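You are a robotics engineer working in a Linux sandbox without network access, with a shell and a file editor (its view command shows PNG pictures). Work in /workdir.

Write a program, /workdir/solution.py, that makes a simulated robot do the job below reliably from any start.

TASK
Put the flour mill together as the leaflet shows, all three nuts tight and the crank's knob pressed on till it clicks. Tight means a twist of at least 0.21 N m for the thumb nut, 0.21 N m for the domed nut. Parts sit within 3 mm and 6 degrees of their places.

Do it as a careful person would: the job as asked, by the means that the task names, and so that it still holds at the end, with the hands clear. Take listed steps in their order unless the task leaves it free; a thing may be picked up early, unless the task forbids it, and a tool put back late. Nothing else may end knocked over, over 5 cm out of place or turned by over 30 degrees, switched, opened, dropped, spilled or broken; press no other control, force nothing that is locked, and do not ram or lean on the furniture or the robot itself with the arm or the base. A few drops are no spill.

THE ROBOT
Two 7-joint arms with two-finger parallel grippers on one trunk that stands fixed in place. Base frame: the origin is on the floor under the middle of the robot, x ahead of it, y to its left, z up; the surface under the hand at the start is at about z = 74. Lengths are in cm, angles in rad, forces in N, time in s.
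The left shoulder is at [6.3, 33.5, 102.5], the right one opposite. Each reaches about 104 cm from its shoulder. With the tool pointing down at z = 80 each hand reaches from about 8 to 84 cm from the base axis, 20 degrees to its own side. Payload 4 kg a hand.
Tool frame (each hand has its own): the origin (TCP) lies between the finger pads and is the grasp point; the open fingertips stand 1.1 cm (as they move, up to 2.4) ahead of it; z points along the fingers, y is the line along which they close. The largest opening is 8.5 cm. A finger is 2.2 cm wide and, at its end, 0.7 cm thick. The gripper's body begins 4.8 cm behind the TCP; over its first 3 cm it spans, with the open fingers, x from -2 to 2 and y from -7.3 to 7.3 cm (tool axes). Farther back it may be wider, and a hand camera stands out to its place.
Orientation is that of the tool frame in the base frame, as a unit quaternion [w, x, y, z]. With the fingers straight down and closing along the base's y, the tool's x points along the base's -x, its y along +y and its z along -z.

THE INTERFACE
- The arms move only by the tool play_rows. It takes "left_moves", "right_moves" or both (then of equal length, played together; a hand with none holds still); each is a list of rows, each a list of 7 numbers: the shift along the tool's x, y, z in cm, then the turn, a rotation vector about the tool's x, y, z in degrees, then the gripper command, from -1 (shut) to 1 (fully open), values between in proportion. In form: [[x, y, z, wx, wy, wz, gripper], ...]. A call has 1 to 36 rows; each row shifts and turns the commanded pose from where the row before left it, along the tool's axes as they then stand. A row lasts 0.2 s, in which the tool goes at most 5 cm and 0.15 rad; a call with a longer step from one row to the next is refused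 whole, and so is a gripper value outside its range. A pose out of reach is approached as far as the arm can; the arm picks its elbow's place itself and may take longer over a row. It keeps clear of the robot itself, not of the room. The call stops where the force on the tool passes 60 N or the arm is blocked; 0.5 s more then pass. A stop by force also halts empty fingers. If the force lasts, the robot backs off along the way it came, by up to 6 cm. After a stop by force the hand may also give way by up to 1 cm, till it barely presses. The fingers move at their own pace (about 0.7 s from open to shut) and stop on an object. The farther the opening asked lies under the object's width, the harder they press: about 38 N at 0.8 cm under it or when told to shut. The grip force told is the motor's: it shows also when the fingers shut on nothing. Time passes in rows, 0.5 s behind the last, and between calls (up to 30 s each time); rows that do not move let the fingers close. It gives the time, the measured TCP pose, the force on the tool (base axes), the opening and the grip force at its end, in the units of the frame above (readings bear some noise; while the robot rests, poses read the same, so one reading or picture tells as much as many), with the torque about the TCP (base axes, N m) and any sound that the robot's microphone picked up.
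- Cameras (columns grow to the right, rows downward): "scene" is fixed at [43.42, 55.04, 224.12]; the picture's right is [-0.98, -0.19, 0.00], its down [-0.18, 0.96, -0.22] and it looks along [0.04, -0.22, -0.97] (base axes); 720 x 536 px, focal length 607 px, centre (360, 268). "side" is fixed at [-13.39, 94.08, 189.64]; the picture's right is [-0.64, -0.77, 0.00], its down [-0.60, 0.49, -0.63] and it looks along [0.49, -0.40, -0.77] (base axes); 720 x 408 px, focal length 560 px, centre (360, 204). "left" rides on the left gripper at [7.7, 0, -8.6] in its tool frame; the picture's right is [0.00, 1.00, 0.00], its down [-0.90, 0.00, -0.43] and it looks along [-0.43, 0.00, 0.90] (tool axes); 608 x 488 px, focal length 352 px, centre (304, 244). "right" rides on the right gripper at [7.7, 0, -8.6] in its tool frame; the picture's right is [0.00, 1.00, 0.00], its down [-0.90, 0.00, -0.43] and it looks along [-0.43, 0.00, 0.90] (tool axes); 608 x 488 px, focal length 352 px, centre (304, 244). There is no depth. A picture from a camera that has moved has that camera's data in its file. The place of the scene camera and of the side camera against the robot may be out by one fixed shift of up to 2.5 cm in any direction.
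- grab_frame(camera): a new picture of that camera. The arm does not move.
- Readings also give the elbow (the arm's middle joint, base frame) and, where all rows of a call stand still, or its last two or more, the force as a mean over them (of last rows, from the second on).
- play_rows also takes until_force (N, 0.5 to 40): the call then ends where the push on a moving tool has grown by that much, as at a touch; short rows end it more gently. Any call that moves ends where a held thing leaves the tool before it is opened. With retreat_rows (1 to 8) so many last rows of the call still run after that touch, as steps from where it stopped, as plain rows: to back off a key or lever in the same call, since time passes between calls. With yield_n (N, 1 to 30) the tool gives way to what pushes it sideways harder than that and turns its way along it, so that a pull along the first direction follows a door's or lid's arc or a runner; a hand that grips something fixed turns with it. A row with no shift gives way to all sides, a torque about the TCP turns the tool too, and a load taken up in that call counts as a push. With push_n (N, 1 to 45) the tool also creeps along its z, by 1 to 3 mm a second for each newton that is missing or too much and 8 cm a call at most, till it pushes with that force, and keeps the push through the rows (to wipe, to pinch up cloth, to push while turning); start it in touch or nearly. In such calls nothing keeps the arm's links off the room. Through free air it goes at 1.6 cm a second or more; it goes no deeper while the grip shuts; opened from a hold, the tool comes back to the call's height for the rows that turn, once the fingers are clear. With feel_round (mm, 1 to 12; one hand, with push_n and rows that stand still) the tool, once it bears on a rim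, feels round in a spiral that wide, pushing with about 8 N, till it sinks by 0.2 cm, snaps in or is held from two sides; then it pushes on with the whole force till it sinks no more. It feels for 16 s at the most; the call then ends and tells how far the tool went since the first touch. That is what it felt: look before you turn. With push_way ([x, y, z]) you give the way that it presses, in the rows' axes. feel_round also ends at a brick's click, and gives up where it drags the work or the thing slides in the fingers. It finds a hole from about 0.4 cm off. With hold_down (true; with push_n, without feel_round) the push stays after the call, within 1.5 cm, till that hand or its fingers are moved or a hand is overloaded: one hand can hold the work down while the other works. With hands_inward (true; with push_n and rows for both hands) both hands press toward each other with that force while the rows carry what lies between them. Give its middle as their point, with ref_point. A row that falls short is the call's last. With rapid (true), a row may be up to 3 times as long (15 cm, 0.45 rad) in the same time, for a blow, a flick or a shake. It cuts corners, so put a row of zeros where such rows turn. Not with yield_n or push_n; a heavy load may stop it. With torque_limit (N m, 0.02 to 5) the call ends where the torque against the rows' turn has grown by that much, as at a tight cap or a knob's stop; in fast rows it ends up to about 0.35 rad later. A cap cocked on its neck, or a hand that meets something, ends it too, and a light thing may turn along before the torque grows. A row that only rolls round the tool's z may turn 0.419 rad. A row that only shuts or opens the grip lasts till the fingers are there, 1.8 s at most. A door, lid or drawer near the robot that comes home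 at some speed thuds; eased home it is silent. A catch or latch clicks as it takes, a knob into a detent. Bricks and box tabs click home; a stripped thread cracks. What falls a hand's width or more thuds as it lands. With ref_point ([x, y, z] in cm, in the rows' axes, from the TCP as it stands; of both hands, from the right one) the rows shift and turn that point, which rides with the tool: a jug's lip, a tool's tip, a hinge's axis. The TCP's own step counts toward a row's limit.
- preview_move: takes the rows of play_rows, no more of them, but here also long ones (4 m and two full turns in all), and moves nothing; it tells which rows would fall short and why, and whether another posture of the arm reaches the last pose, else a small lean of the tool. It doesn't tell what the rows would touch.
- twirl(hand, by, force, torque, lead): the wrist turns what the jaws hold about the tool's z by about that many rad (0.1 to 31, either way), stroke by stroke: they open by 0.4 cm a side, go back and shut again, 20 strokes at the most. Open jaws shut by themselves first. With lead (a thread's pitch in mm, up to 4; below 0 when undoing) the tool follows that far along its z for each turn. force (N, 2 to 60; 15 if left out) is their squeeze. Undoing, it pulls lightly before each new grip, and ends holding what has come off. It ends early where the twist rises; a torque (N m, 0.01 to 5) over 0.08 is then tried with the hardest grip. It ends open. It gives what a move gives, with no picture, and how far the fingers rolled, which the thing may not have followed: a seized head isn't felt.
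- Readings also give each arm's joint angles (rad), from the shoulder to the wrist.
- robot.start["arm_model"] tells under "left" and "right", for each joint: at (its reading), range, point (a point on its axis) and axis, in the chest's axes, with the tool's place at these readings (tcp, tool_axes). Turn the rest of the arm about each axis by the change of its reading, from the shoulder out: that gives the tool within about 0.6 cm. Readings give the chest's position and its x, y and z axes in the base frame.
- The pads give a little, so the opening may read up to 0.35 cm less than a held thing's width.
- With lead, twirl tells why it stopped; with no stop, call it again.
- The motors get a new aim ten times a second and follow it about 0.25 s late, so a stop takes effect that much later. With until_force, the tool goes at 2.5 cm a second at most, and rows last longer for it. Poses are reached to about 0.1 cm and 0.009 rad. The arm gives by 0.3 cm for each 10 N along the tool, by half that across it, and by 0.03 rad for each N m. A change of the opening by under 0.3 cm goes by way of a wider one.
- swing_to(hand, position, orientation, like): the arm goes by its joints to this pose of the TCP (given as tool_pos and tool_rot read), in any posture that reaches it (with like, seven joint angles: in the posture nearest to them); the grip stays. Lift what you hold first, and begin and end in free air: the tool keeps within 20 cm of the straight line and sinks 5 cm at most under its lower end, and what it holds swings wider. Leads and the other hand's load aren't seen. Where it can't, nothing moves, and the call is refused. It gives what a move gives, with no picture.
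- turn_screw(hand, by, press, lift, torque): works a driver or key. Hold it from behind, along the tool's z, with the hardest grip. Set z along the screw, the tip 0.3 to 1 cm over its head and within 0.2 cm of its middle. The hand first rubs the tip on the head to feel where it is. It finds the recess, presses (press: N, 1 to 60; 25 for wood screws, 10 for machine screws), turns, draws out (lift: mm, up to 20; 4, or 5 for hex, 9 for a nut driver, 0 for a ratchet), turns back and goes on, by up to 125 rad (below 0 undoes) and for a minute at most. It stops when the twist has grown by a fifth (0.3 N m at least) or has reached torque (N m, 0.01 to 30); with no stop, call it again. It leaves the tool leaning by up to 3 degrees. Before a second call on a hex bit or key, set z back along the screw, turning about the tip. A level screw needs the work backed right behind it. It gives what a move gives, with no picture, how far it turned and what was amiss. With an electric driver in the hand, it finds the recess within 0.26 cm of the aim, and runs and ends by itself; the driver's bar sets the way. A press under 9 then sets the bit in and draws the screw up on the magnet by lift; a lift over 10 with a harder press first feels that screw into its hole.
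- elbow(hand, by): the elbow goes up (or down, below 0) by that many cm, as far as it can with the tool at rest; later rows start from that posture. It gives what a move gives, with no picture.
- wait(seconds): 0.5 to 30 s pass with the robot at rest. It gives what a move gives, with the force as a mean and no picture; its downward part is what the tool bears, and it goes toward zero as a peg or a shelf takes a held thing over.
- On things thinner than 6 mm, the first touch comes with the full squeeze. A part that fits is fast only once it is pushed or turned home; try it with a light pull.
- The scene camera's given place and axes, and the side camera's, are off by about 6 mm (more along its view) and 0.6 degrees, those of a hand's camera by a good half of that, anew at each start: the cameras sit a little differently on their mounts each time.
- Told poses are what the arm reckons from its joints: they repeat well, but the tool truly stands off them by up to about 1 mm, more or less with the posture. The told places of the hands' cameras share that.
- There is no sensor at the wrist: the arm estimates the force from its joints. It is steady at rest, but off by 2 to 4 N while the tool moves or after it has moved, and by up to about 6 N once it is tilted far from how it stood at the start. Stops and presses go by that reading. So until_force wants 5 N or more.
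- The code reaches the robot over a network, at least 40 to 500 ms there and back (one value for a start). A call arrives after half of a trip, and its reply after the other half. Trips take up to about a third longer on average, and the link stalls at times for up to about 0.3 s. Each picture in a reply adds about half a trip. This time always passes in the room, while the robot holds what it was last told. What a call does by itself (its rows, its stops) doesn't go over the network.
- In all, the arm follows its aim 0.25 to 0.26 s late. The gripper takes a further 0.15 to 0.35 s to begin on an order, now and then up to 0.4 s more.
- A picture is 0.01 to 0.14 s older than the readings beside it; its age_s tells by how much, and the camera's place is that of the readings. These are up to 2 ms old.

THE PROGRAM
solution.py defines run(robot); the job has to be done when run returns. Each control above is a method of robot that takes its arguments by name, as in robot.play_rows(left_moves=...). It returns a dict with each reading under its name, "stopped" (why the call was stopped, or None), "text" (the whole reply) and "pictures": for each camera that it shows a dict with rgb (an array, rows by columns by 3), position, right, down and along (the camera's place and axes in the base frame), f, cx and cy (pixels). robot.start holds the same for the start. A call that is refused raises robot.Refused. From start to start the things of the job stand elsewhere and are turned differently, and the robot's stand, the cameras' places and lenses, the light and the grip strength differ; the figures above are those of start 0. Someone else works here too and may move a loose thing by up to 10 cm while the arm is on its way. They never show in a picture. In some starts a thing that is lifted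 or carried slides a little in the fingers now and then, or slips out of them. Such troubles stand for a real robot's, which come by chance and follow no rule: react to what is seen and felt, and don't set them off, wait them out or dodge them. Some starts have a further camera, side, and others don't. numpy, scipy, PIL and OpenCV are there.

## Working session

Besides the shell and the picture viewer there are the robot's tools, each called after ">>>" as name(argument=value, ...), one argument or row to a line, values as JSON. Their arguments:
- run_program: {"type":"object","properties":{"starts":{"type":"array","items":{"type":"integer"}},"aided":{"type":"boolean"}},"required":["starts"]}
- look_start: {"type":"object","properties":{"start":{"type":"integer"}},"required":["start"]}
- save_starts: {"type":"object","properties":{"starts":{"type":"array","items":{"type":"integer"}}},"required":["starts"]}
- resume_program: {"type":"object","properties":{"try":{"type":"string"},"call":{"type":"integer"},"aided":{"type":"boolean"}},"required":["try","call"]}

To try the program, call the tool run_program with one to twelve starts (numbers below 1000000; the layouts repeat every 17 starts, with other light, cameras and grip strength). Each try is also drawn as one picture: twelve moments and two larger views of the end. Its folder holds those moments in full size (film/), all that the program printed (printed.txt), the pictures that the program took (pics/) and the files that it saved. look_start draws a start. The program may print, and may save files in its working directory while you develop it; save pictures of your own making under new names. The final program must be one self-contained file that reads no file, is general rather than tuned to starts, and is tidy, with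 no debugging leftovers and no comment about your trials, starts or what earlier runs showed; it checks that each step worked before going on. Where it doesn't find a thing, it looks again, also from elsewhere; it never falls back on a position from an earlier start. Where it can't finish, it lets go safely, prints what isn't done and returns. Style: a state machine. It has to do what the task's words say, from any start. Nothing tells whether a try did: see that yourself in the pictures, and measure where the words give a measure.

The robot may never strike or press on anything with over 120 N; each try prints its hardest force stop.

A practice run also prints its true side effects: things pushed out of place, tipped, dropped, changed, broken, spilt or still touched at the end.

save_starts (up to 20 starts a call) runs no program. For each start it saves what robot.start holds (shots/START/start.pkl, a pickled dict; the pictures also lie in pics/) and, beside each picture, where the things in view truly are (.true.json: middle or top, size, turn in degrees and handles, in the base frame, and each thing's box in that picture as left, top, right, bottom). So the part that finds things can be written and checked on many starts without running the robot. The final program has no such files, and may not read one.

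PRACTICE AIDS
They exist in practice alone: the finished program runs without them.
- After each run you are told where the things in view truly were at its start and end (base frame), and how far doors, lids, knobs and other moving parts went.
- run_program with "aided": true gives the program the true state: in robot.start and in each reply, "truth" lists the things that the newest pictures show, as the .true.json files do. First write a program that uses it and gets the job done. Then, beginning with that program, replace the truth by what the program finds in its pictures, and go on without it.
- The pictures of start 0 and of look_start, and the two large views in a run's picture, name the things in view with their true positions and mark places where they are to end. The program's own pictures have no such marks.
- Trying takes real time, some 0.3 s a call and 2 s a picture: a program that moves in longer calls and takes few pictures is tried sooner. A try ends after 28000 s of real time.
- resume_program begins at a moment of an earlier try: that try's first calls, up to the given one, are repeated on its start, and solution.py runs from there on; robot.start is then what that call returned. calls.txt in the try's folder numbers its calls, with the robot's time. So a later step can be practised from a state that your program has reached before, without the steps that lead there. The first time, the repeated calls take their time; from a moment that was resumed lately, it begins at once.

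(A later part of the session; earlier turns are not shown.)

View /workdir/v/a.png

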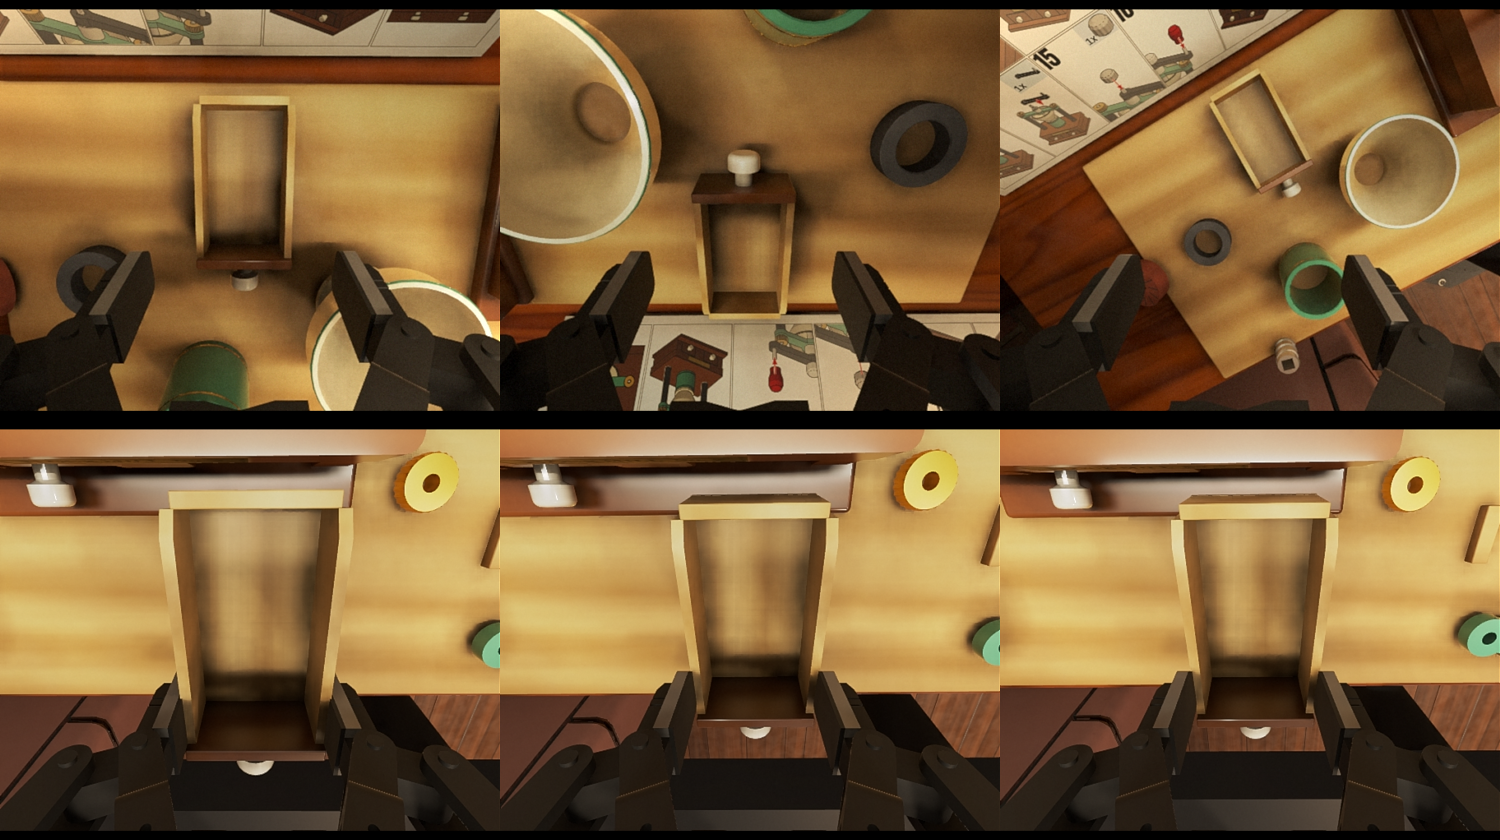

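```bash
cd /workdir && grep "found" runs/014_start40/log.txt | head -19 | cut -c1-100; grep -A14 "^APPROACH hopper" runs/014_start40/log.txt | grep -v swing | cut -c1-200 | head -30; cat src/30_shapes.py; sed -n '/^class Solid/,$p' src/10_geometry.py
```

```text
    found drawer (array([ 0.24, 17.25, 76.95]), 0)
    found drawer (array([ 0.24, 26.45, 76.95]), 0)
    found bearing (array([-15.01, -40.95,  76.4 ]), 0)
    found spindle (array([  2.73, -17.21,  84.8 ]), 0)
    found lower millstone (array([-6.42, 45.02, 75.78]), 23)
    found feed worm (array([-21.2 ,  35.68,  76.7 ]), 0)
    found upper millstone (array([-5.8 , 36.58, 75.95]), 0)
    found stone case (array([-13.81,  29.05,  77.9 ]), 0)
    found hopper (array([-13.8 ,  18.05,  78.7 ]), 0)
    found pillar (array([  2.67, -24.48,  81.1 ]), 0)
    found pillar (array([  2.72, -31.26,  81.1 ]), 0)
    found bridge bar (array([-16.56, -27.99,  76.5 ]), 0)
    found bush (array([-14.87, -15.88,  76.75]), 0)
    found thumb nut (array([11.71, -6.3 , 74.71]), 0)
    found thumb nut (array([ 9.13,  3.41, 74.71]), 0)
    found crank (array([-10.07, -21.87,  77.75]), 0)
    found domed nut (array([ 12.55, -15.25,  75.51]), 27)
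    found knob (array([ -4.46, -30.52,  77.35]), 0)
    found drawer (array([ 0.34, 26.47, 76.95]), 0)
APPROACH hopper cpu 170 
  #440 1052s l play_1  [ -0.76  -0.3  106.81] F [2 1 2] w 2.59   
  look v104 call 444 TRUE [-7.53 18.35 78.7 ] yaw -91.0 tilt 0 z [75.2, 82.2]
    fit measure HOPPER sup 0.93 c [-7.46 18.35 78.7 ] d [-0.02  0.02 -0.  ] rot [ 0. -0.  0.] yaw -0.2 tilt 0.0
    fit measure HOPPER sup 0.93 c [-7.46 18.35 78.7 ] d [-0.02  0.02 -0.  ] rot [ 0. -0.  0.] yaw -0.2 tilt 0.0
    likeness 0.93
    move left cost 2.2 fam (0, 0, 35, 1.15) w 0.35 spin 315 open 2.6 -> None
PICK hopper cpu 171 
  #445 1063s l play_2  [-4.86 21.92 88.32] F [-1 -1  1] w 2.59   
  #446 1066s l play_10 {'until_force': 8} [-4.9  22.03 83.33] F [-1  0  1] w 2.59   
  #447 1067s l play_2  [-4.88 22.04 83.36] F [-1  0  1] w 2.59   
  #448 1068s l play_1  [-4.89 22.03 83.36] F [-2  0  1] w 0.36   


# ---------------------------------------------------------------- shapes and their outlines

def spaced(length, step):
    """Shares along an edge that keep off its ends."""
    count = max(2, int(round(length / step)))
    return (np.arange(count)[:, None] + 0.5) / count


class Block:
    """A box-shaped piece of a shape."""

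    def __init__(self, *bounds):
        self.solids = [box(*bounds)]
        self.low, self.high = np.sort(np.reshape(bounds, (3, 2)), axis=1).T.astype(float)

    def depth(self, points):
        return np.minimum(points - self.low, self.high - points).min(-1)

    def edges(self, step):
        for corner in itertools.product(*zip(self.low, self.high)):
            for axis, length in enumerate(self.high - corner):
                if length > 0:
                    points = corner + spaced(length, step) * length * np.eye(3)[axis]
                    yield points, np.tile(np.eye(3)[axis], (len(points), 1))

    def horizons(self, eye, step):
        return []


class Lathe:
    """A round piece of a shape, given as (height, radius) pairs from the bottom up."""

    def __init__(self, *profile, pose=np.eye(4)):
        self.heights, self.radii = np.array(profile, float).T
        self.pose, self.back = pose, inverse(pose)
        self.walls = [(*low, *high) for low, high in zip(profile, profile[1:]) if high[0] > low[0]]
        self.solids = []
        for z0, r0, z1, r1 in self.walls:
            cuts = np.linspace((z0, r0), (z1, r1), 2 + int(abs(r1 - r0) / 0.7))
            self.solids += [post(max(a[1], b[1]), a[0], b[0]).at(pose) for a, b in zip(cuts, cuts[1:])]

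    def depth(self, points):
        x, y, z = np.moveaxis(moved(self.back, points), -1, 0)
        return np.minimum(np.interp(z, self.heights, self.radii) - np.hypot(x, y),
                          np.minimum(z - self.heights[0], self.heights[-1] - z))

    def edges(self, step):
        for height, radius in zip(self.heights, self.radii):
            angles = 2 * np.pi * spaced(max(2 * np.pi * radius, 16 * step), step)[:, 0]
            cos, sin = np.cos(angles), np.sin(angles)
            yield (moved(self.pose, np.c_[radius * cos, radius * sin, height + 0 * cos]),
                   np.c_[-sin, cos, 0 * cos] @ self.pose[:3, :3].T)

    def horizons(self, eye, step):
        """The lines along which the walls curve out of sight."""
        x, y, z = moved(self.back, eye)
        for z0, r0, z1, r1 in self.walls:
            cosine = (r0 + (z - z0) * (r1 - r0) / (z1 - z0)) / (np.hypot(x, y) + 1e-9)
            if abs(cosine) < 1 and np.hypot(z1 - z0, r1 - r0) > 0.3:
                for side in np.arctan2(y, x) + np.arccos(cosine) * np.array([-1, 1]):
                    out = np.array([np.cos(side), np.sin(side), 0])
                    low, high = moved(self.pose, [r0 * out + z0 * UP, r1 * out + z1 * UP])
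                    seen = np.linalg.norm(np.cross(high - low, unit(eye - low)))
                    points = low + spaced(seen, step) * (high - low)
                    yield points, np.tile(unit(high - low), (len(points), 1))


class Fluted(Lathe):
    """A round piece whose radius ripples `count` times, by the share `ripple` either way."""

    def __init__(self, count, ripple, *profile):
        super().__init__(*profile)
        self.count, self.ripple = count, ripple

    def swell(self, points):
        wave = np.cos(self.count * np.arctan2(points[..., 1], points[..., 0]))
        return 1 + self.ripple * wave[..., None] * [1, 1, 0]

    def depth(self, points):
        return super().depth(points / self.swell(points))

    def edges(self, step):
        for points, tangents in super().edges(step):
            here, ahead = (each * self.swell(each) for each in (points, points + 0.01 * tangents))
            yield here, unit(ahead - here)


def tube(radius, z0, z1, x=0.0):
    return Lathe((z0, radius), (z1, radius), pose=shift(x))


def square(half, z0, z1):
    return Block(-half, half, -half, half, z0, z1)


class Shape:
    """Pieces less holes; tells which edges show from a given eye point."""

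    def __init__(self, pieces, holes=(), step=0.2):
        self.pieces, self.holes, self.step = pieces, holes, step
        self.solids = [solid for piece in pieces for solid in piece.solids]
        edges = [edge for piece in [*pieces, *holes] for edge in piece.edges(step)]
        points, tangents = (np.vstack(each) for each in zip(*edges))
        first = unit(np.cross(tangents, [0.31, 0.53, 0.79]))
        second = np.cross(tangents, first)
        filled = np.mean([self.inside(points + 0.05 * (np.cos(a) * first + np.sin(a) * second))
                          for a in np.arange(24) * np.pi / 12], 0)
        keep = (filled > 0.05) & (filled < 0.95)
        self.points, self.tangents = points[keep], tangents[keep]
        self.sharp = np.abs(filled[keep] - 0.5) > 0.15
        self.low, self.high = self.points.min(0), self.points.max(0)
        self.centre, self.size = (self.low + self.high) / 2, float(np.linalg.norm(self.high - self.low))
        self.march = np.r_[0.12, np.arange(0.3, min(self.size, 14), 0.27)]

    @cached_property
    def core(self):
        """Points scattered through the material."""
        points = np.random.default_rng(0).uniform(self.low, self.high, (4000, 3))
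        return points[self.inside(points, 0.08)][:150]

    def inside(self, points, margin=0.0):
        result = np.any([piece.depth(points) > margin for piece in self.pieces], 0)
        for hole in self.holes:
            result &= hole.depth(points) < -margin
        return result

    def outline(self, eye):
        """Points and tangents of the edges that the eye sees."""
        edges = [(self.points, self.tangents)]
        edges += [edge for piece in self.pieces for edge in piece.horizons(eye, self.step)]
        points, tangents = (np.vstack(each) for each in zip(*edges))
        rays = unit(eye - points)
        shown = ~self.inside(points - 0.2 * rays, 0.005)
        shown[:len(self.sharp)] |= self.sharp
        shown &= ~self.inside(points + self.march[:, None, None] * rays, 0.01).any(0)
        shown &= np.abs((rays * tangents).sum(1)) < 0.97
        return points[shown], tangents[shown]
class Solid:
    """A box, or a cylinder along z, given by its pose and half sizes."""

    def __init__(self, pose, half, is_round=False):
        self.pose, self.half, self.is_round = pose, np.array(half, float), is_round
        self.bulk = float(np.linalg.norm(half))

    def at(self, pose):
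        return Solid(pose @ self.pose, self.half, self.is_round)

    def gap(self, points):
        """Signed distances from points to the surface."""
        x, y, z = np.moveaxis((points - self.pose[:3, 3]) @ self.pose[:3, :3], -1, 0)
        over = [np.abs(z) - self.half[2]]
        if self.is_round:
            over.append(np.hypot(x, y) - self.half[0])
        else:
            over += [np.abs(x) - self.half[0], np.abs(y) - self.half[1]]
        over = np.array(over)
        return np.sqrt((np.maximum(over, 0) ** 2).sum(0)) + np.minimum(over.max(0), 0)

    def hides(self, points, eye):
        """Which of the points lie behind this solid as seen from the eye."""
        start = (points - self.pose[:3, 3]) @ self.pose[:3, :3]
        ray = (eye - points) @ self.pose[:3, :3] + 1e-9
        half = self.half
        one, other = (-half - start) / ray, (half - start) / ray
        enter, leave = np.minimum(one, other), np.maximum(one, other)
        if self.is_round:
            square = (ray[:, :2] ** 2).sum(1)
            middle = -(start[:, :2] * ray[:, :2]).sum(1) / square
            spread = middle ** 2 - ((start[:, :2] ** 2).sum(1) - half[0] ** 2) / square
            spread = np.sign(spread) * np.sqrt(np.abs(spread))
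            enter[:, :2], leave[:, :2] = (middle - spread)[:, None], (middle + spread)[:, None]
        return np.maximum(enter.max(1), 0) < np.minimum(leave.min(1), 1)


def box(x0, x1, y0, y1, z0, z1):
    low, high = np.array([x0, y0, z0], float), np.array([x1, y1, z1], float)
    return Solid(shift(*(low + high) / 2), np.abs(high - low) / 2)


def post(radius, z0, z1, x=0.0, y=0.0):
    return Solid(shift(x, y, (z0 + z1) / 2), [radius, radius, (z1 - z0) / 2], True)


def clearance(solids, points, radii=0.0, enough=6.0):
    """The least gap, at most `enough`, between the solids and each set of balls."""
    flat = points.reshape(-1, 3)
    reach = enough + np.max(radii)
    low, high = flat.min(0, initial=1e9) - reach, flat.max(0, initial=-1e9) + reach
    least = np.full(points.shape[:-2], float(enough))
    for solid in solids:
        extent, centre = np.abs(solid.pose[:3, :3]) @ solid.half, solid.pose[:3, 3]
        if np.all(centre + extent > low) and np.all(centre - extent < high):
            least = np.minimum(least, (solid.gap(points) - radii).min(-1))
    return least
```

```bash
cd /workdir && grep -h " twirl" runs/014_start37/log.txt | sed -E "s/\{'by': ([-0-9]+\.[0-9])[0-9]*, 'torque': (0\.[0-9][0-9])[0-9]*, 'lead': [-0-9.]+\}/by\1 T\2/; s/ +/ /g" | cut -c1-260 | head -30; grep -h " twirl" runs/014*/log.txt | sed -E 's/.*\] //; s/[0-9.-]+/N/g' | sort | uniq -c
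```

```text
 #590 1560s l twirl by12.5 T0.42 [-0.09 7.49 98.17] F [0 1 0] w 3.92 part [-0.15 7.47 95.54] {'fingers rolled': 12.566, 'strokes': 5}
 #591 1621s l twirl by12.5 T0.42 [-0.12 7.49 97.95] F [-1 2 1] w 4.0 part [-0.22 7.48 95.33] {'fingers rolled': 12.566, 'strokes': 5}
 #592 1683s l twirl by12.5 T0.42 [-0.12 7.48 97.7 ] F [0 2 1] w 3.92 part [-0.21 7.47 95.07] {'fingers rolled': 12.566, 'strokes': 5}
 #594 1706s l twirl by12.5 T0.42 [-0.14 7.52 97.84] F [-2 1 0] w 3.92 part [-0.12 7.49 95.21] the twist at the wrist rose to the torque asked for {'fingers rolled': 0.367, 'strokes': 2}
 #618 1816s l twirl by12.5 T0.42 [ 0.04 -7.36 98.25] F [0 2 1] w 4.16 part [ 0.04 -7.37 95.55] {'fingers rolled': 12.566, 'strokes': 6}
 #619 1877s l twirl by12.5 T0.42 [ 0.07 -7.4 98.09] F [-1 0 1] w 4.12 part [ 0.03 -7.42 95.39] {'fingers rolled': 12.566, 'strokes': 6}
 #620 1938s l twirl by12.5 T0.42 [ 0.05 -7.43 97.83] F [-2 2 0] w 3.92 part [ 0.02 -7.44 95.13] {'fingers rolled': 12.566, 'strokes': 6}
 #622 1955s l twirl by12.5 T0.42 [ 0.05 -7.47 97.97] F [-2 3 1] w 3.92 part [ 0.02 -7.49 95.27] the twist at the wrist rose to the torque asked for {'fingers rolled': 0.785, 'strokes': 2}
 #709 2214s l twirl by12.5 T0.42 [ -0.08 0.05 101.81] F [ 1 -1 1] w 4.44 part [-0.04 0.06 99.15] {'fingers rolled': 12.566, 'strokes': 6}
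 #710 2277s l twirl by12.5 T0.42 [ -0.07 0.08 101.73] F [-1 1 1] w 4.48 part [ 0.02 0.11 99.07] {'fingers rolled': 12.566, 'strokes': 6}
 #711 2349s l twirl by12.5 T0.42 [ 0.03 -0.06 101.7 ] F [2 1 0] w 4.48 part [ 0.1 -0.04 99.04] {'fingers rolled': 12.566, 'strokes': 7}
 #712 2362s l twirl by12.5 T0.42 [ 0.1 -0.1 101.78] F [0 1 0] w 4.24 part [ 0.15 -0.07 99.12] the twist at the wrist rose to the torque asked for {'fingers rolled': 0.209, 'strokes': 2}
 #713 2391s l twirl by-6.2 T0.42 [ -0.03 -0.04 101.96] F [-1 0 0] w 4.28 part [ 0.02 -0.01 99.3 ] {'fingers rolled': -6.283, 'strokes': 3}
 #714 2423s l twirl by12.5 T0.42 [ 0.11 -0.08 101.93] F [0 0 2] w 4.2 part [ 0.18 -0.02 99.27] the twist at the wrist rose to the torque asked for {'fingers rolled': 5.829, 'strokes': 4}
 #715 2452s l twirl by-6.2 T0.42 [ 0.01 0. 102.05] F [-2 1 1] w 4.28 part [ 0.07 0.04 99.39] {'fingers rolled': -6.283, 'strokes': 3}
 #716 2483s l twirl by12.5 T0.35 [ 0.03 -0.08 102.02] F [0 0 0] w 4.16 part [ 0.08 -0.06 99.36] the twist at the wrist rose to the torque asked for {'fingers rolled': 4.73, 'strokes': 4}
 #717 2512s l twirl by-6.2 T0.35 [ 0.02 -0.07 102.16] F [-2 0 0] w 4.16 part [ 0.11 -0.01 99.51] {'fingers rolled': -6.283, 'strokes': 3}
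 #718 2553s l twirl by12.5 T0.30 [ 0.05 -0.12 102.06] F [0 0 1] w 4.16 part [ 0.13 -0.08 99.4 ] the twist at the wrist rose to the torque asked for {'fingers rolled': 6.248, 'strokes': 5}
 #719 2595s l twirl by-6.2 T0.30 [ -0.11 -0.08 102.21] F [0 1 1] w 4.28 part [-0.02 -0.06 99.55] {'fingers rolled': -6.283, 'strokes': 4}
 #720 2636s l twirl by12.5 T0.25 [ -0.01 -0.12 102.17] F [1 2 1] w 4.16 part [ 0.07 -0.08 99.51] the twist at the wrist rose to the torque asked for {'fingers rolled': 5.55, 'strokes': 5}
 #721 2665s l twirl by-6.2 T0.25 [ -0.13 0.03 102.36] F [0 0 1] w 4.44 part [-0.04 0.05 99.7 ] {'fingers rolled': -6.283, 'strokes': 3}
 #750 2778s l twirl by12.5 T0.42 [ 0.21 -0.02 101.32] F [ 0 -1 1] w 4.48 part [ 0.2 0.01 98.65] the twist at the wrist rose to the torque asked for {'fingers rolled': 5.952, 'strokes': 5}
     78  {'fingers rolled': N, 'strokes': N}
      8  {'stops so far': 'N, the hardest at N N', 'fingers rolled': N, 'strokes': N}
     32 the twist at the wrist rose to the torque asked for {'fingers rolled': N, 'strokes': N}
      3 the twist at the wrist rose to the torque asked for {'stops so far': 'N, the hardest at N N', 'fingers rolled': N, 'strokes': N}
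```

```bash
cd /workdir && grep -B22 -A3 "SETBACK check feed worm" runs/014_start44/log.txt | grep -v "track BODY" | cut -c1-170 | head -24; for s in 45 44; do grep -B8 -A26 "no grasp suits" runs/014_start$s/log.txt | grep -v "swing\|play_1 " | cut -c1-170; echo; done
```

```text
INSERT feed worm cpu 105 
  #272 591s l play_21 {'until_force': 7.0} [-0.55  0.92 98.67] F [1 0 1] w 2.56 part [-0.01 -0.04 96.43]  
  #273 596s l play_21 {'until_force': 7.0} [-0.54  0.87 94.65] F [1 0 0] w 2.56 part [ 0.   -0.09 92.4 ]  
  #274 601s l play_21 {'until_force': 7.0} [-0.49  0.85 90.59] F [0 0 2] w 2.56 part [ 0.05 -0.11 88.34]  
  #275 605s l play_18 {'until_force': 7.0} [-0.48  0.82 87.46] F [1 0 1] w 2.56 part [ 0.06 -0.14 85.21] TOUCH 
  look v60 call 276 TRUE [ 0.12 -0.12 86.7 ] yaw 90.0 tilt 0 z [85.2, 88.2]
    fit inspect_load WORM sup 0.61 c [ 0.09 -0.15 86.73] d [0. 0. 0.] rot [0. 0. 0.] yaw -0.1 tilt 0.3
RELEASE feed worm cpu 106 
  #277 608s l play_1  [-0.41  0.72 87.49] F [1 1 2] w 3.4   
  #278 615s l play_35 {'until_force': 12} [ -0.23   0.36 104.86] F [2 0 0] w 3.44   
CHECK feed worm cpu 106 
  look v61 call 279 TRUE [ 0.12 -0.12 86.7 ] yaw 89.0 tilt 0 z [85.2, 88.2]
    fit measure WORM sup 0.00 c [-0.   0.  86.7] d [0. 0. 0.] rot [0. 0. 0.] yaw -0.2 tilt 0.0
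    fit measure WORM sup 0.00 c [-0.   0.  86.7] d [0. 0. 0.] rot [0. 0. 0.] yaw -0.2 tilt 0.0
    fit fit_square WORM sup 0.00 c [-0.   0.  86.7] d [0. 0. 0.] rot [0. 0. 0.] yaw -0.2 tilt 0.0
    fit fit_square WORM sup 0.00 c [-0.  -0.  86.7] d [0. 0. 0.] rot [0. 0. 0.] yaw 17.8 tilt 0.0
    fit fit_square WORM sup 0.00 c [-0.   0.  86.7] d [0. 0. 0.] rot [0. 0. 0.] yaw -18.2 tilt 0.0
    fit fit_square WORM sup 0.00 c [-0.  -0.  86.7] d [0. 0. 0.] rot [0. 0. 0.] yaw 35.8 tilt 0.0
    fit fit_square WORM sup 0.00 c [-0.   0.  86.7] d [0. 0. 0.] rot [0. 0. 0.] yaw -36.2 tilt 0.0
    likeness 0.00
!! SETBACK check feed worm it is not in its place
RECOVER feed worm cpu 106 
SEARCH feed worm cpu 106 
  #280 617s l swing  [ -0.2    0.38 111.05] F [2 0 0] w 3.44   
  look v153 call 660
  look v154 call 662
    seen domed nut 0.37 [ 7.1  5.3 76.6] t90 | 0.34 [ 11.  -25.1  75.2] t0 | 0.30 [ 11.  -25.   75.3] t7 |
    found domed nut (array([ 7.05,  5.3 , 76.59]), 90)
APPROACH domed nut cpu 197 
!! SETBACK approach domed nut no grasp suits it
RECOVER domed nut cpu 197 
SEARCH domed nut cpu 197 
  look v155 call 666
    seen domed nut 0.23 [10.4 16.6 75.3] t7 | 0.22 [10.4 16.6 75.2] t0 | 0.22 [ 2.9  1.5 95.4] t97 |
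  look v156 call 669
  look v157 call 671
  look v158 call 673
  look v159 call 676
  look v160 call 678
  look v161 call 682
  look v162 call 684

  look v132 call 665 TRUE [-9.41 -5.22 76.6 ] yaw 90.0 tilt 81 z [75.0, 78.2]
    seen crank 0.59 [-9.7 -5.2 76.4] t90 | 0.35 [-9.6 -5.2 76.5] t90 | 0.35 [-12.   -5.2  76.4] t90 |
    found crank (array([-9.69, -5.17, 76.44]), 90)
APPROACH crank cpu 200 
!! SETBACK approach crank no grasp suits it
RECOVER crank cpu 200 
SEARCH crank cpu 200 
  look v133 call 669 TRUE [-9.41 -5.22 76.6 ] yaw 90.0 tilt 81 z [75.0, 78.2]
  look v134 call 671 TRUE [-9.41 -5.22 76.6 ] yaw 90.0 tilt 81 z [75.0, 78.2]
  look v135 call 674 TRUE [-9.41 -5.22 76.6 ] yaw 90.0 tilt 81 z [75.0, 78.2]
  look v136 call 678 TRUE [-9.41 -5.22 76.6 ] yaw 90.0 tilt 81 z [75.0, 78.2]
    seen crank 0.58 [-9.6 -5.2 76.5] t81 | 0.54 [-9.7 -5.2 76.4] t90 | 0.43 [-9.6 -5.2 76.5] t85 |
  look v137 call 681 TRUE [-9.41 -5.22 76.6 ] yaw 90.0 tilt 81 z [75.0, 78.2]
  look v138 call 683 TRUE [-9.41 -5.22 76.6 ] yaw 90.0 tilt 81 z [75.0, 78.2]
  look v139 call 687 TRUE [-9.41 -5.22 76.6 ] yaw 90.0 tilt 81 z [75.0, 78.2]
```

```bash
cd /workdir && grep -A400 "no grasp suits" runs/014_start44/log.txt | grep -E "^[A-Z!]|move |found crank|seen crank" | cut -c1-170 | head -24; cat src/45_finder.py
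```

```text
!! SETBACK approach crank no grasp suits it
RECOVER crank cpu 200 
SEARCH crank cpu 200 
    seen crank 0.58 [-9.6 -5.2 76.5] t81 | 0.54 [-9.7 -5.2 76.4] t90 | 0.43 [-9.6 -5.2 76.5] t85 |
    seen crank 0.53 [-9.6 -5.2 76.4] t85 | 0.48 [-9.6 -5.2 76.4] t82 | 0.43 [-10.9  -5.2  76.9] t0 |
    found crank (array([-10.86,  -5.22,  76.95]), 0)
CHOOSE crank cpu 346 {'wswing_to': 703, 'wgrab_frame': 152, 'wplay_rows': 995, 'wtwirl': 853}
APPROACH crank cpu 346 
!! SETBACK approach crank it is no longer where it was
RECOVER crank cpu 349 
SEARCH crank cpu 349 
    seen crank 0.63 [-9.7 -5.2 76.5] t88 | 0.40 [-12.   -5.2  76.5] t92 | 0.40 [-10.9  -5.2  76.9] t0 |
    seen crank 0.52 [-9.6 -5.2 76.4] t85 | 0.46 [-9.6 -5.2 76.4] t82 | 0.42 [-10.9  -5.2  76.9] t0 |
    found crank (array([-9.61, -5.23, 76.44]), 85)
CHOOSE crank cpu 434 {'wswing_to': 785, 'wgrab_frame': 169, 'wplay_rows': 996, 'wtwirl': 853}
APPROACH crank cpu 434 
    move left cost 30.7 fam (0, 0, 15, 1.15) w 1.2 spin 0 open 2.0 -> (array([-19.71,  27.15,  76.11]), 0, 45)
PICK crank cpu 461 
SET_DOWN crank cpu 462 
SEARCH crank cpu 464 
    seen crank 0.82 [-15.   27.2  77. ] t0 | 0.45 [-15.   27.1  76.9] t1 | 0.22 [-16.5  27.1  76.9] t1 |
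    found crank (array([-15.04,  27.16,  76.95]), 0)
CHOOSE crank cpu 466 {'wswing_to': 841, 'wgrab_frame': 174, 'wplay_rows': 1018, 'wtwirl': 853}
APPROACH crank cpu 466 


# ---------------------------------------------------------------- finding loose parts

def rough_mill(view):
    """The pose of the mill to within a few cm, from the pale tray on the red table; None if that does not show."""
    grid = np.dstack(np.meshgrid(np.arange(-10.0, 130), np.arange(-110.0, 110), [BOARD], indexing='ij'))
    pale, red = (sample(view.coloured(colour), view.project(grid), cv2.BORDER_CONSTANT) / 255
                 for colour in (PINE, MAHOGANY))
    near = np.dstack(np.meshgrid(np.arange(-55.0, 56), np.arange(-55.0, 56), [BOARD - 0.5], indexing='ij'))
    found = []
    for yaw in range(-44, 45, 2):
        gap = TRAY.solids[0].gap(moved(turn('z', -yaw), near))
        inside, around = (cv2.filter2D(tones, -1, area / area.sum(), borderType=cv2.BORDER_CONSTANT)
                          for tones, area in ((pale - red, gap < 0), (red - pale, (gap > 0) & (gap < 6))))
        scores = np.maximum(inside, 0) * around
        found.append((scores.max(), *grid.reshape(-1, 3)[scores.argmax(), :2], yaw))
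    score, x, y, yaw = max(found)
    return shift(x, y) @ turn('z', yaw) if score > 0.02 else None


def settled(kind, pose):
    """The pose of a resting part, set exactly upright on its support if it stands nearly so."""
    if kind.reversible and pose[2, 2] < -0.2:
        pose = pose @ shift(z=kind.shape.high[2]) @ turn('x', 180)
    if angle(pose[:3, 2], UP) > 2 + 20 / kind.shape.size ** 1.5:
        return pose
    upright = shift(*moved(pose, kind.shape.centre)) @ turn('z', heading(pose)) @ shift(*-kind.shape.centre)
    levels = np.array([TABLE] + [block.high[2] for block in SUPPORTS])
    drop = min(upright[2, 3] - levels, key=abs)
    return shift(z=-drop * (abs(drop) < 0.65)) @ upright


def likeness(views, kind, pose, support, solids):
    """How well the views bear out a part, from the share of its outline that shows and from its colour."""
    points, colour = moved(pose, kind.mark[0]), kind.mark[1]
    shares = np.concatenate([sample(view.coloured(colour), view.project(points)[None])[0][view.shows(points, solids)]
                             for view in views]) / 255
    return support * min(1.0, 0.3 + 1.4 * (shares.sum() + 1) / (len(shares) + 2))


class Finder:
    """Tries the ways in which a part can rest on the table against the edges and colours in a set of views."""

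    STEP, SCALE, LEVEL = 0.35, 9.0, 76.0
    CORNER, EXTENT = np.array([-34.0, -70.0]), np.array([70.0, 140.0])
    SURE, PLAUSIBLE, CONCEIVABLE = 0.56, 0.33, 0.25
    # For each manner of resting, how much it is believed, and how far a fit may shift and turn the part.
    MANNERS = {'upright': (1.0, (0.3, 0.3, 0.05, 1, 1, 10)), 'leaning': (0.9, (0.3, 0.3, 0.2, 4, 4, 10)),
               'lying': (0.9, (0.3, 0.3, 0.05, 1, 1, 10)), 'inverted': (0.9, (0.3, 0.3, 0.05, 1, 1, 10)),
               'tumbled': (0.8, (0.4, 0.4, 0.3, 6, 6, 10))}

    def __init__(self, views, mill, solids):
        self.views, self.mill, self.solids = views, mill, solids
        x, y = np.meshgrid(*(np.arange(0, length, self.STEP) for length in self.EXTENT), indexing='ij')
        spots = np.c_[x.ravel(), y.ravel(), 0 * x.ravel()] + [*self.CORNER, 0]
        self.columns, self.ground = x.shape[1], ground_level(spots)
        spots[:, 2] = self.ground
        self.index = np.flatnonzero((np.abs(spots[:, 0] - 1) < 24) & (np.abs(spots[:, 1]) < 59)
                                    & (LEAFLET_FOOT.gap(spots) > 0))
        self.spots = spots[self.index].astype(np.float32)
        self.eyes = moved(inverse(mill), [view.eye for view in views]).astype(np.float32)
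        slants = np.linalg.norm(self.spots[:, None, :2] - self.eyes[:, :2], axis=2) / (self.eyes[:, 2] - self.LEVEL)
        for slant, view in zip(slants.T, views):
            near = np.flatnonzero(slant < 1.2)
            slant[near] += 2 * ~view.shows(moved(mill, self.spots[near] + 1.5 * UP), solids, margin=15)
        self.choice = np.argsort(slants, 1)[:, :4]
        self.valid = np.take_along_axis(slants, self.choice, 1) < 1.2
        self.charts = np.zeros((len(views), *(self.EXTENT * self.SCALE).astype(int), 9), np.uint8)
        for chart, view in zip(self.charts, views):
            self.draw(chart, view)

    def from_above(self, view, image):
        plane = moved(self.mill, np.c_[self.CORNER + [[0, 0], [1, 0], [0, 1]], [self.LEVEL] * 3])
        origin, x, y = (plane - view.eye) @ view.pose[:3, :3]
        lens = np.c_[view.focal * np.eye(3)[:, :2], [*view.middle, 1]]
        return cv2.warpPerspective(image, lens @ np.c_[(y - origin) / self.SCALE, (x - origin) / self.SCALE, origin],
                                   self.charts.shape[2:0:-1], flags=cv2.INTER_LINEAR | cv2.WARP_INVERSE_MAP,
                                   borderMode=cv2.BORDER_REPLICATE)

    def draw(self, chart, view):
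        """Charts the view from straight above: the strength of edges in eight directions; layer 8 is for a colour."""
        grain = grain_of(self.from_above(view, view.image), 3.5)
        for layer, double in enumerate(np.arange(8) * np.pi / 4):
            strength = np.maximum(grain @ np.float32([np.cos(double), np.sin(double)]), 0) ** 2
            chart[..., layer] = cv2.blur(cv2.dilate((255 * strength).astype(np.uint8), np.ones((3, 3))), (3, 3))

    def read(self, rows, heights, points, layers, count):
        """The mean of the charts at points set on some of the spots, over the steepest views of each spot."""
        choice, valid = self.choice[rows, :count], self.valid[rows, :count]
        eyes = self.eyes[choice][:, :, None]
        stretch = (eyes[..., 2] - self.LEVEL) / np.maximum(eyes[..., 2] - (heights[:, None, None] + points[:, 2]), 1)
        cell = choice[:, :, None]
        for axis in (0, 1):
            place = (self.spots[rows, axis, None, None] + points[:, axis] - eyes[..., axis]) * stretch
            place = (place + (eyes[..., axis] - float(self.CORNER[axis]))) * self.SCALE + 0.5
            size = self.charts.shape[1 + axis]
            cell = cell * size + np.clip(place, 0, size - 1).astype(int)
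        return (self.charts.ravel()[cell * 9 + layers].mean(2) / 255 * valid).sum(1) / (valid.sum(1) + 0.25)

    def relief(self, solids):
        """The ground with the solids standing on it."""
        ground, spots = self.ground.copy(), moved(self.mill, self.spots) * [1, 1, 0]
        for solid in solids:
            rows = np.flatnonzero(self.around(solid.pose[:3, 3], solid.bulk))
            levels = solid.pose[2, 3] + np.arange(-solid.bulk, solid.bulk, 0.2)
            tops = (levels * (solid.gap(spots[rows, None] + levels[:, None] * UP) < 0.1)).max(1)
            ground[self.index[rows]] = np.maximum(ground[self.index[rows]], tops)
        return ground

    def around(self, place, radius):
        return np.linalg.norm((self.spots - moved(inverse(self.mill), place))[:, :2], axis=1) < radius

    def attitudes(self, kind, manner):
        """Attitudes of a part, each with its tilt over an edge of the tray and the spots where it may occur."""
        def spins(period):
            count = 1 + int(np.radians(period) * kind.shape.size / 1.4)
            return [turn('z', period * each / count) for each in range(count)]

        if manner == 'tumbled':
            axes, sweep_of_tilt = ('xy', 350) if kind.period > 90 else ('y', 180)
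            return [(spin @ turn(axis, tilt), np.eye(4), True) for axis in axes for spin in spins(360)
                    for tilt in range(0, sweep_of_tilt // (1 + kind.reversible) + 1, 10)]
        if manner != 'leaning':
            found = {'upright': spins(kind.period),
                     'lying': [spin @ side for side in kind.lying for spin in spins(180 if kind.reversible else 360)],
                     'inverted': [spin @ turn('x', 180) for spin in spins(kind.period) if not kind.reversible]}
            return [(attitude, np.eye(4), True) for attitude in found[manner]]
        found = []
        for axis, sign in itertools.product((0, 1), (1, -1)):
            beyond = sign * (self.spots[:, axis] - (TRAY.high if sign > 0 else TRAY.low)[axis])
            near = (beyond > -1.5) & (beyond < 5) & (TRAY.solids[0].gap(self.spots) < 5)
            for tilt in np.radians([7, 14, 22, 30]):
                tip = twist(tilt * sign * np.cross(UP, np.eye(3)[axis]))
                found += [(spin, tip, near) for spin in spins(kind.period)]
        return found

    def guesses(self, kind, manner, free, ground, count):
        """The likeliest poses, on the free spots, for a part that rests in the given manner."""
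        shape, found, outlines = kind.shape, [], {}
        for attitude, tip, allowed in self.attitudes(kind, manner):
            rows = np.flatnonzero(free & allowed)
            pose = tip @ attitude @ shift(*-shape.centre)
            levels = moved(attitude, shape.points)[:, 2]
            feet = moved(pose, thinned(shape.points, 80) if manner == 'tumbled'
                         else thinned(shape.points[levels < levels.min() + 0.1], 30))
            heights = np.zeros(len(rows), np.float32)
            for cell, foot in zip(np.round(feet[:, :2] / self.STEP).astype(int) @ [self.columns, 1], feet):
                np.maximum(heights, ground[self.index[rows] + cell] - foot[2], heights)
            vertical = tuple(pose[2, :3].round(2))
            if vertical not in outlines:
                outlines[vertical] = [thinned(each, 60) for each in shape.outline(moved(inverse(pose), [2, 1, 60]))]
            points, tangents = outlines[vertical]
            points, core = moved(pose, points).astype(np.float32), moved(pose, shape.core).astype(np.float32)
            tangents = tangents @ pose[:3, :3].T
            layers = np.round(np.arctan2(-tangents[:, 1], tangents[:, 0]) * 8 / np.pi).astype(int) % 8
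            for few, views, kept in ((12, 2, 1500), (30, 3, 200), (60, 4, 30)):
                scores = (self.read(rows, heights, thinned(points, few), thinned(layers, few), views)
                          * np.minimum(0.1 + self.read(rows, heights, core[:few // 4], 8, views), 0.7))
                best = np.argsort(-scores)[:kept]
                rows, heights, scores = rows[best], heights[best], scores[best]
            found += [(score, np.r_[spot[:2], height], pose)
                      for score, spot, height in zip(scores, self.spots[rows], heights)]
        chosen = []
        for _, centre, pose in sorted(found, key=lambda each: -each[0])[:600]:
            rivals = [other for middle, other in chosen if np.linalg.norm(middle - centre) < 1.5]
            if len(rivals) < 2 and all(np.linalg.norm(rotation_between(other, pose)) > 0.45 for other in rivals):
                chosen.append((centre, pose))
            if len(chosen) == count:
                break
        return [self.mill @ shift(*centre) @ pose for centre, pose in chosen]

    def sightings(self, parts, taken):
        """Scored poses for parts of one kind, outside the taken solids.

        Tumbled attitudes are tried last, round where a part was lost and round the best of the doubtful poses.
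        """
        kind, screens = parts[0].kind, self.solids + taken
        for chart, view in zip(self.charts, self.views):
            chart[..., 8] = self.from_above(view, view.coloured(kind.colour))
        rows = np.flatnonzero(self.valid[:, 0])
        body = np.float32(thinned(kind.shape.core, 16) - kind.shape.centre * [1, 1, 0])
        free, ground, found = np.zeros(len(self.spots), bool), self.ground, []
        free[rows] = self.read(rows, self.spots[rows, 2], body, 8, 3) > 0.02
        free[free] = clearance(taken, moved(self.mill, self.spots[free] + UP)[:, None]) > 0.6
        for manner, (belief, spreads) in self.MANNERS.items():
            found.sort(key=lambda each: -each[0])
            sure = [pose for score, pose in found if score > self.SURE]
            is_settled = sure and (len(parts) == 1 or any(distance(sure[0], each) > 3 for each in sure))
            if is_settled and (kind.shape.size > 8 or manner == 'tumbled'):
                break
            if manner == 'tumbled':
                areas = [self.around(moved(pose, kind.shape.centre), 2.5) for _, pose in found[:4 * len(parts)]]
                areas += [self.around(part.last_seen, 15) for part in parts if part.last_seen is not None]
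                free, ground = np.any(areas or [free], 0), self.relief(taken + [peg.at(self.mill) for peg in PEGS])
            for guess in self.guesses(kind, manner, free, ground, 16 if manner == 'tumbled' else 2 * len(parts) + 2):
                centre = moved(inverse(self.mill) @ guess, kind.shape.centre)
                row = np.abs(self.spots - centre)[:, :2].sum(1).argmin()
                views = [self.views[each] for each in self.choice[row][self.valid[row]]]
                if views:
                    reaches = (7, 5, 4, 3, 2) if manner == 'tumbled' else (4, 3, 2)
                    pose, support = fit(views, kind.shape, guess, spreads, screens, reaches)
                    found.append((belief * likeness(views, kind, pose, support, screens), pose))
        return found

    def find(self, parts, taken, least):
        """Gives each of the parts a pose that scores at least so much, or None; the plainer ones come last."""
        kinds = sorted(dict.fromkeys(part.kind for part in parts), key=lambda kind: -kind.shape.size)
        groups = [[kind] for kind in kinds if kind.shape.size > 6.5]
        groups += [[kind for kind in kinds[len(groups):] if (kind is DOMED_NUT) == last] for last in (False, True)]
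        for group in groups:
            wanted = [part for part in parts if part.kind in group]
            found = []
            for kind in group:
                alike = [part for part in wanted if part.kind is kind]
                for score, pose in self.sightings(alike, taken):
                    doubts = sum(part.doubts(pose) for part in alike)
                    found.append((score * 0.75 ** doubts, score, kind, pose))
            for part in wanted:
                part.pose = None
            for _, score, kind, pose in sorted(found, key=lambda each: -each[0]):
                part = next((part for part in wanted if part.kind is kind and part.pose is None), None)
                gaps = clearance(taken, moved(pose, kind.shape.core)[:, None])
                if part and score > least and np.mean(gaps < 0) < 0.15 and gaps.min() > -0.7:
                    part.pose = pose
                    taken = taken + [solid.at(pose) for solid in kind.shape.solids]
```

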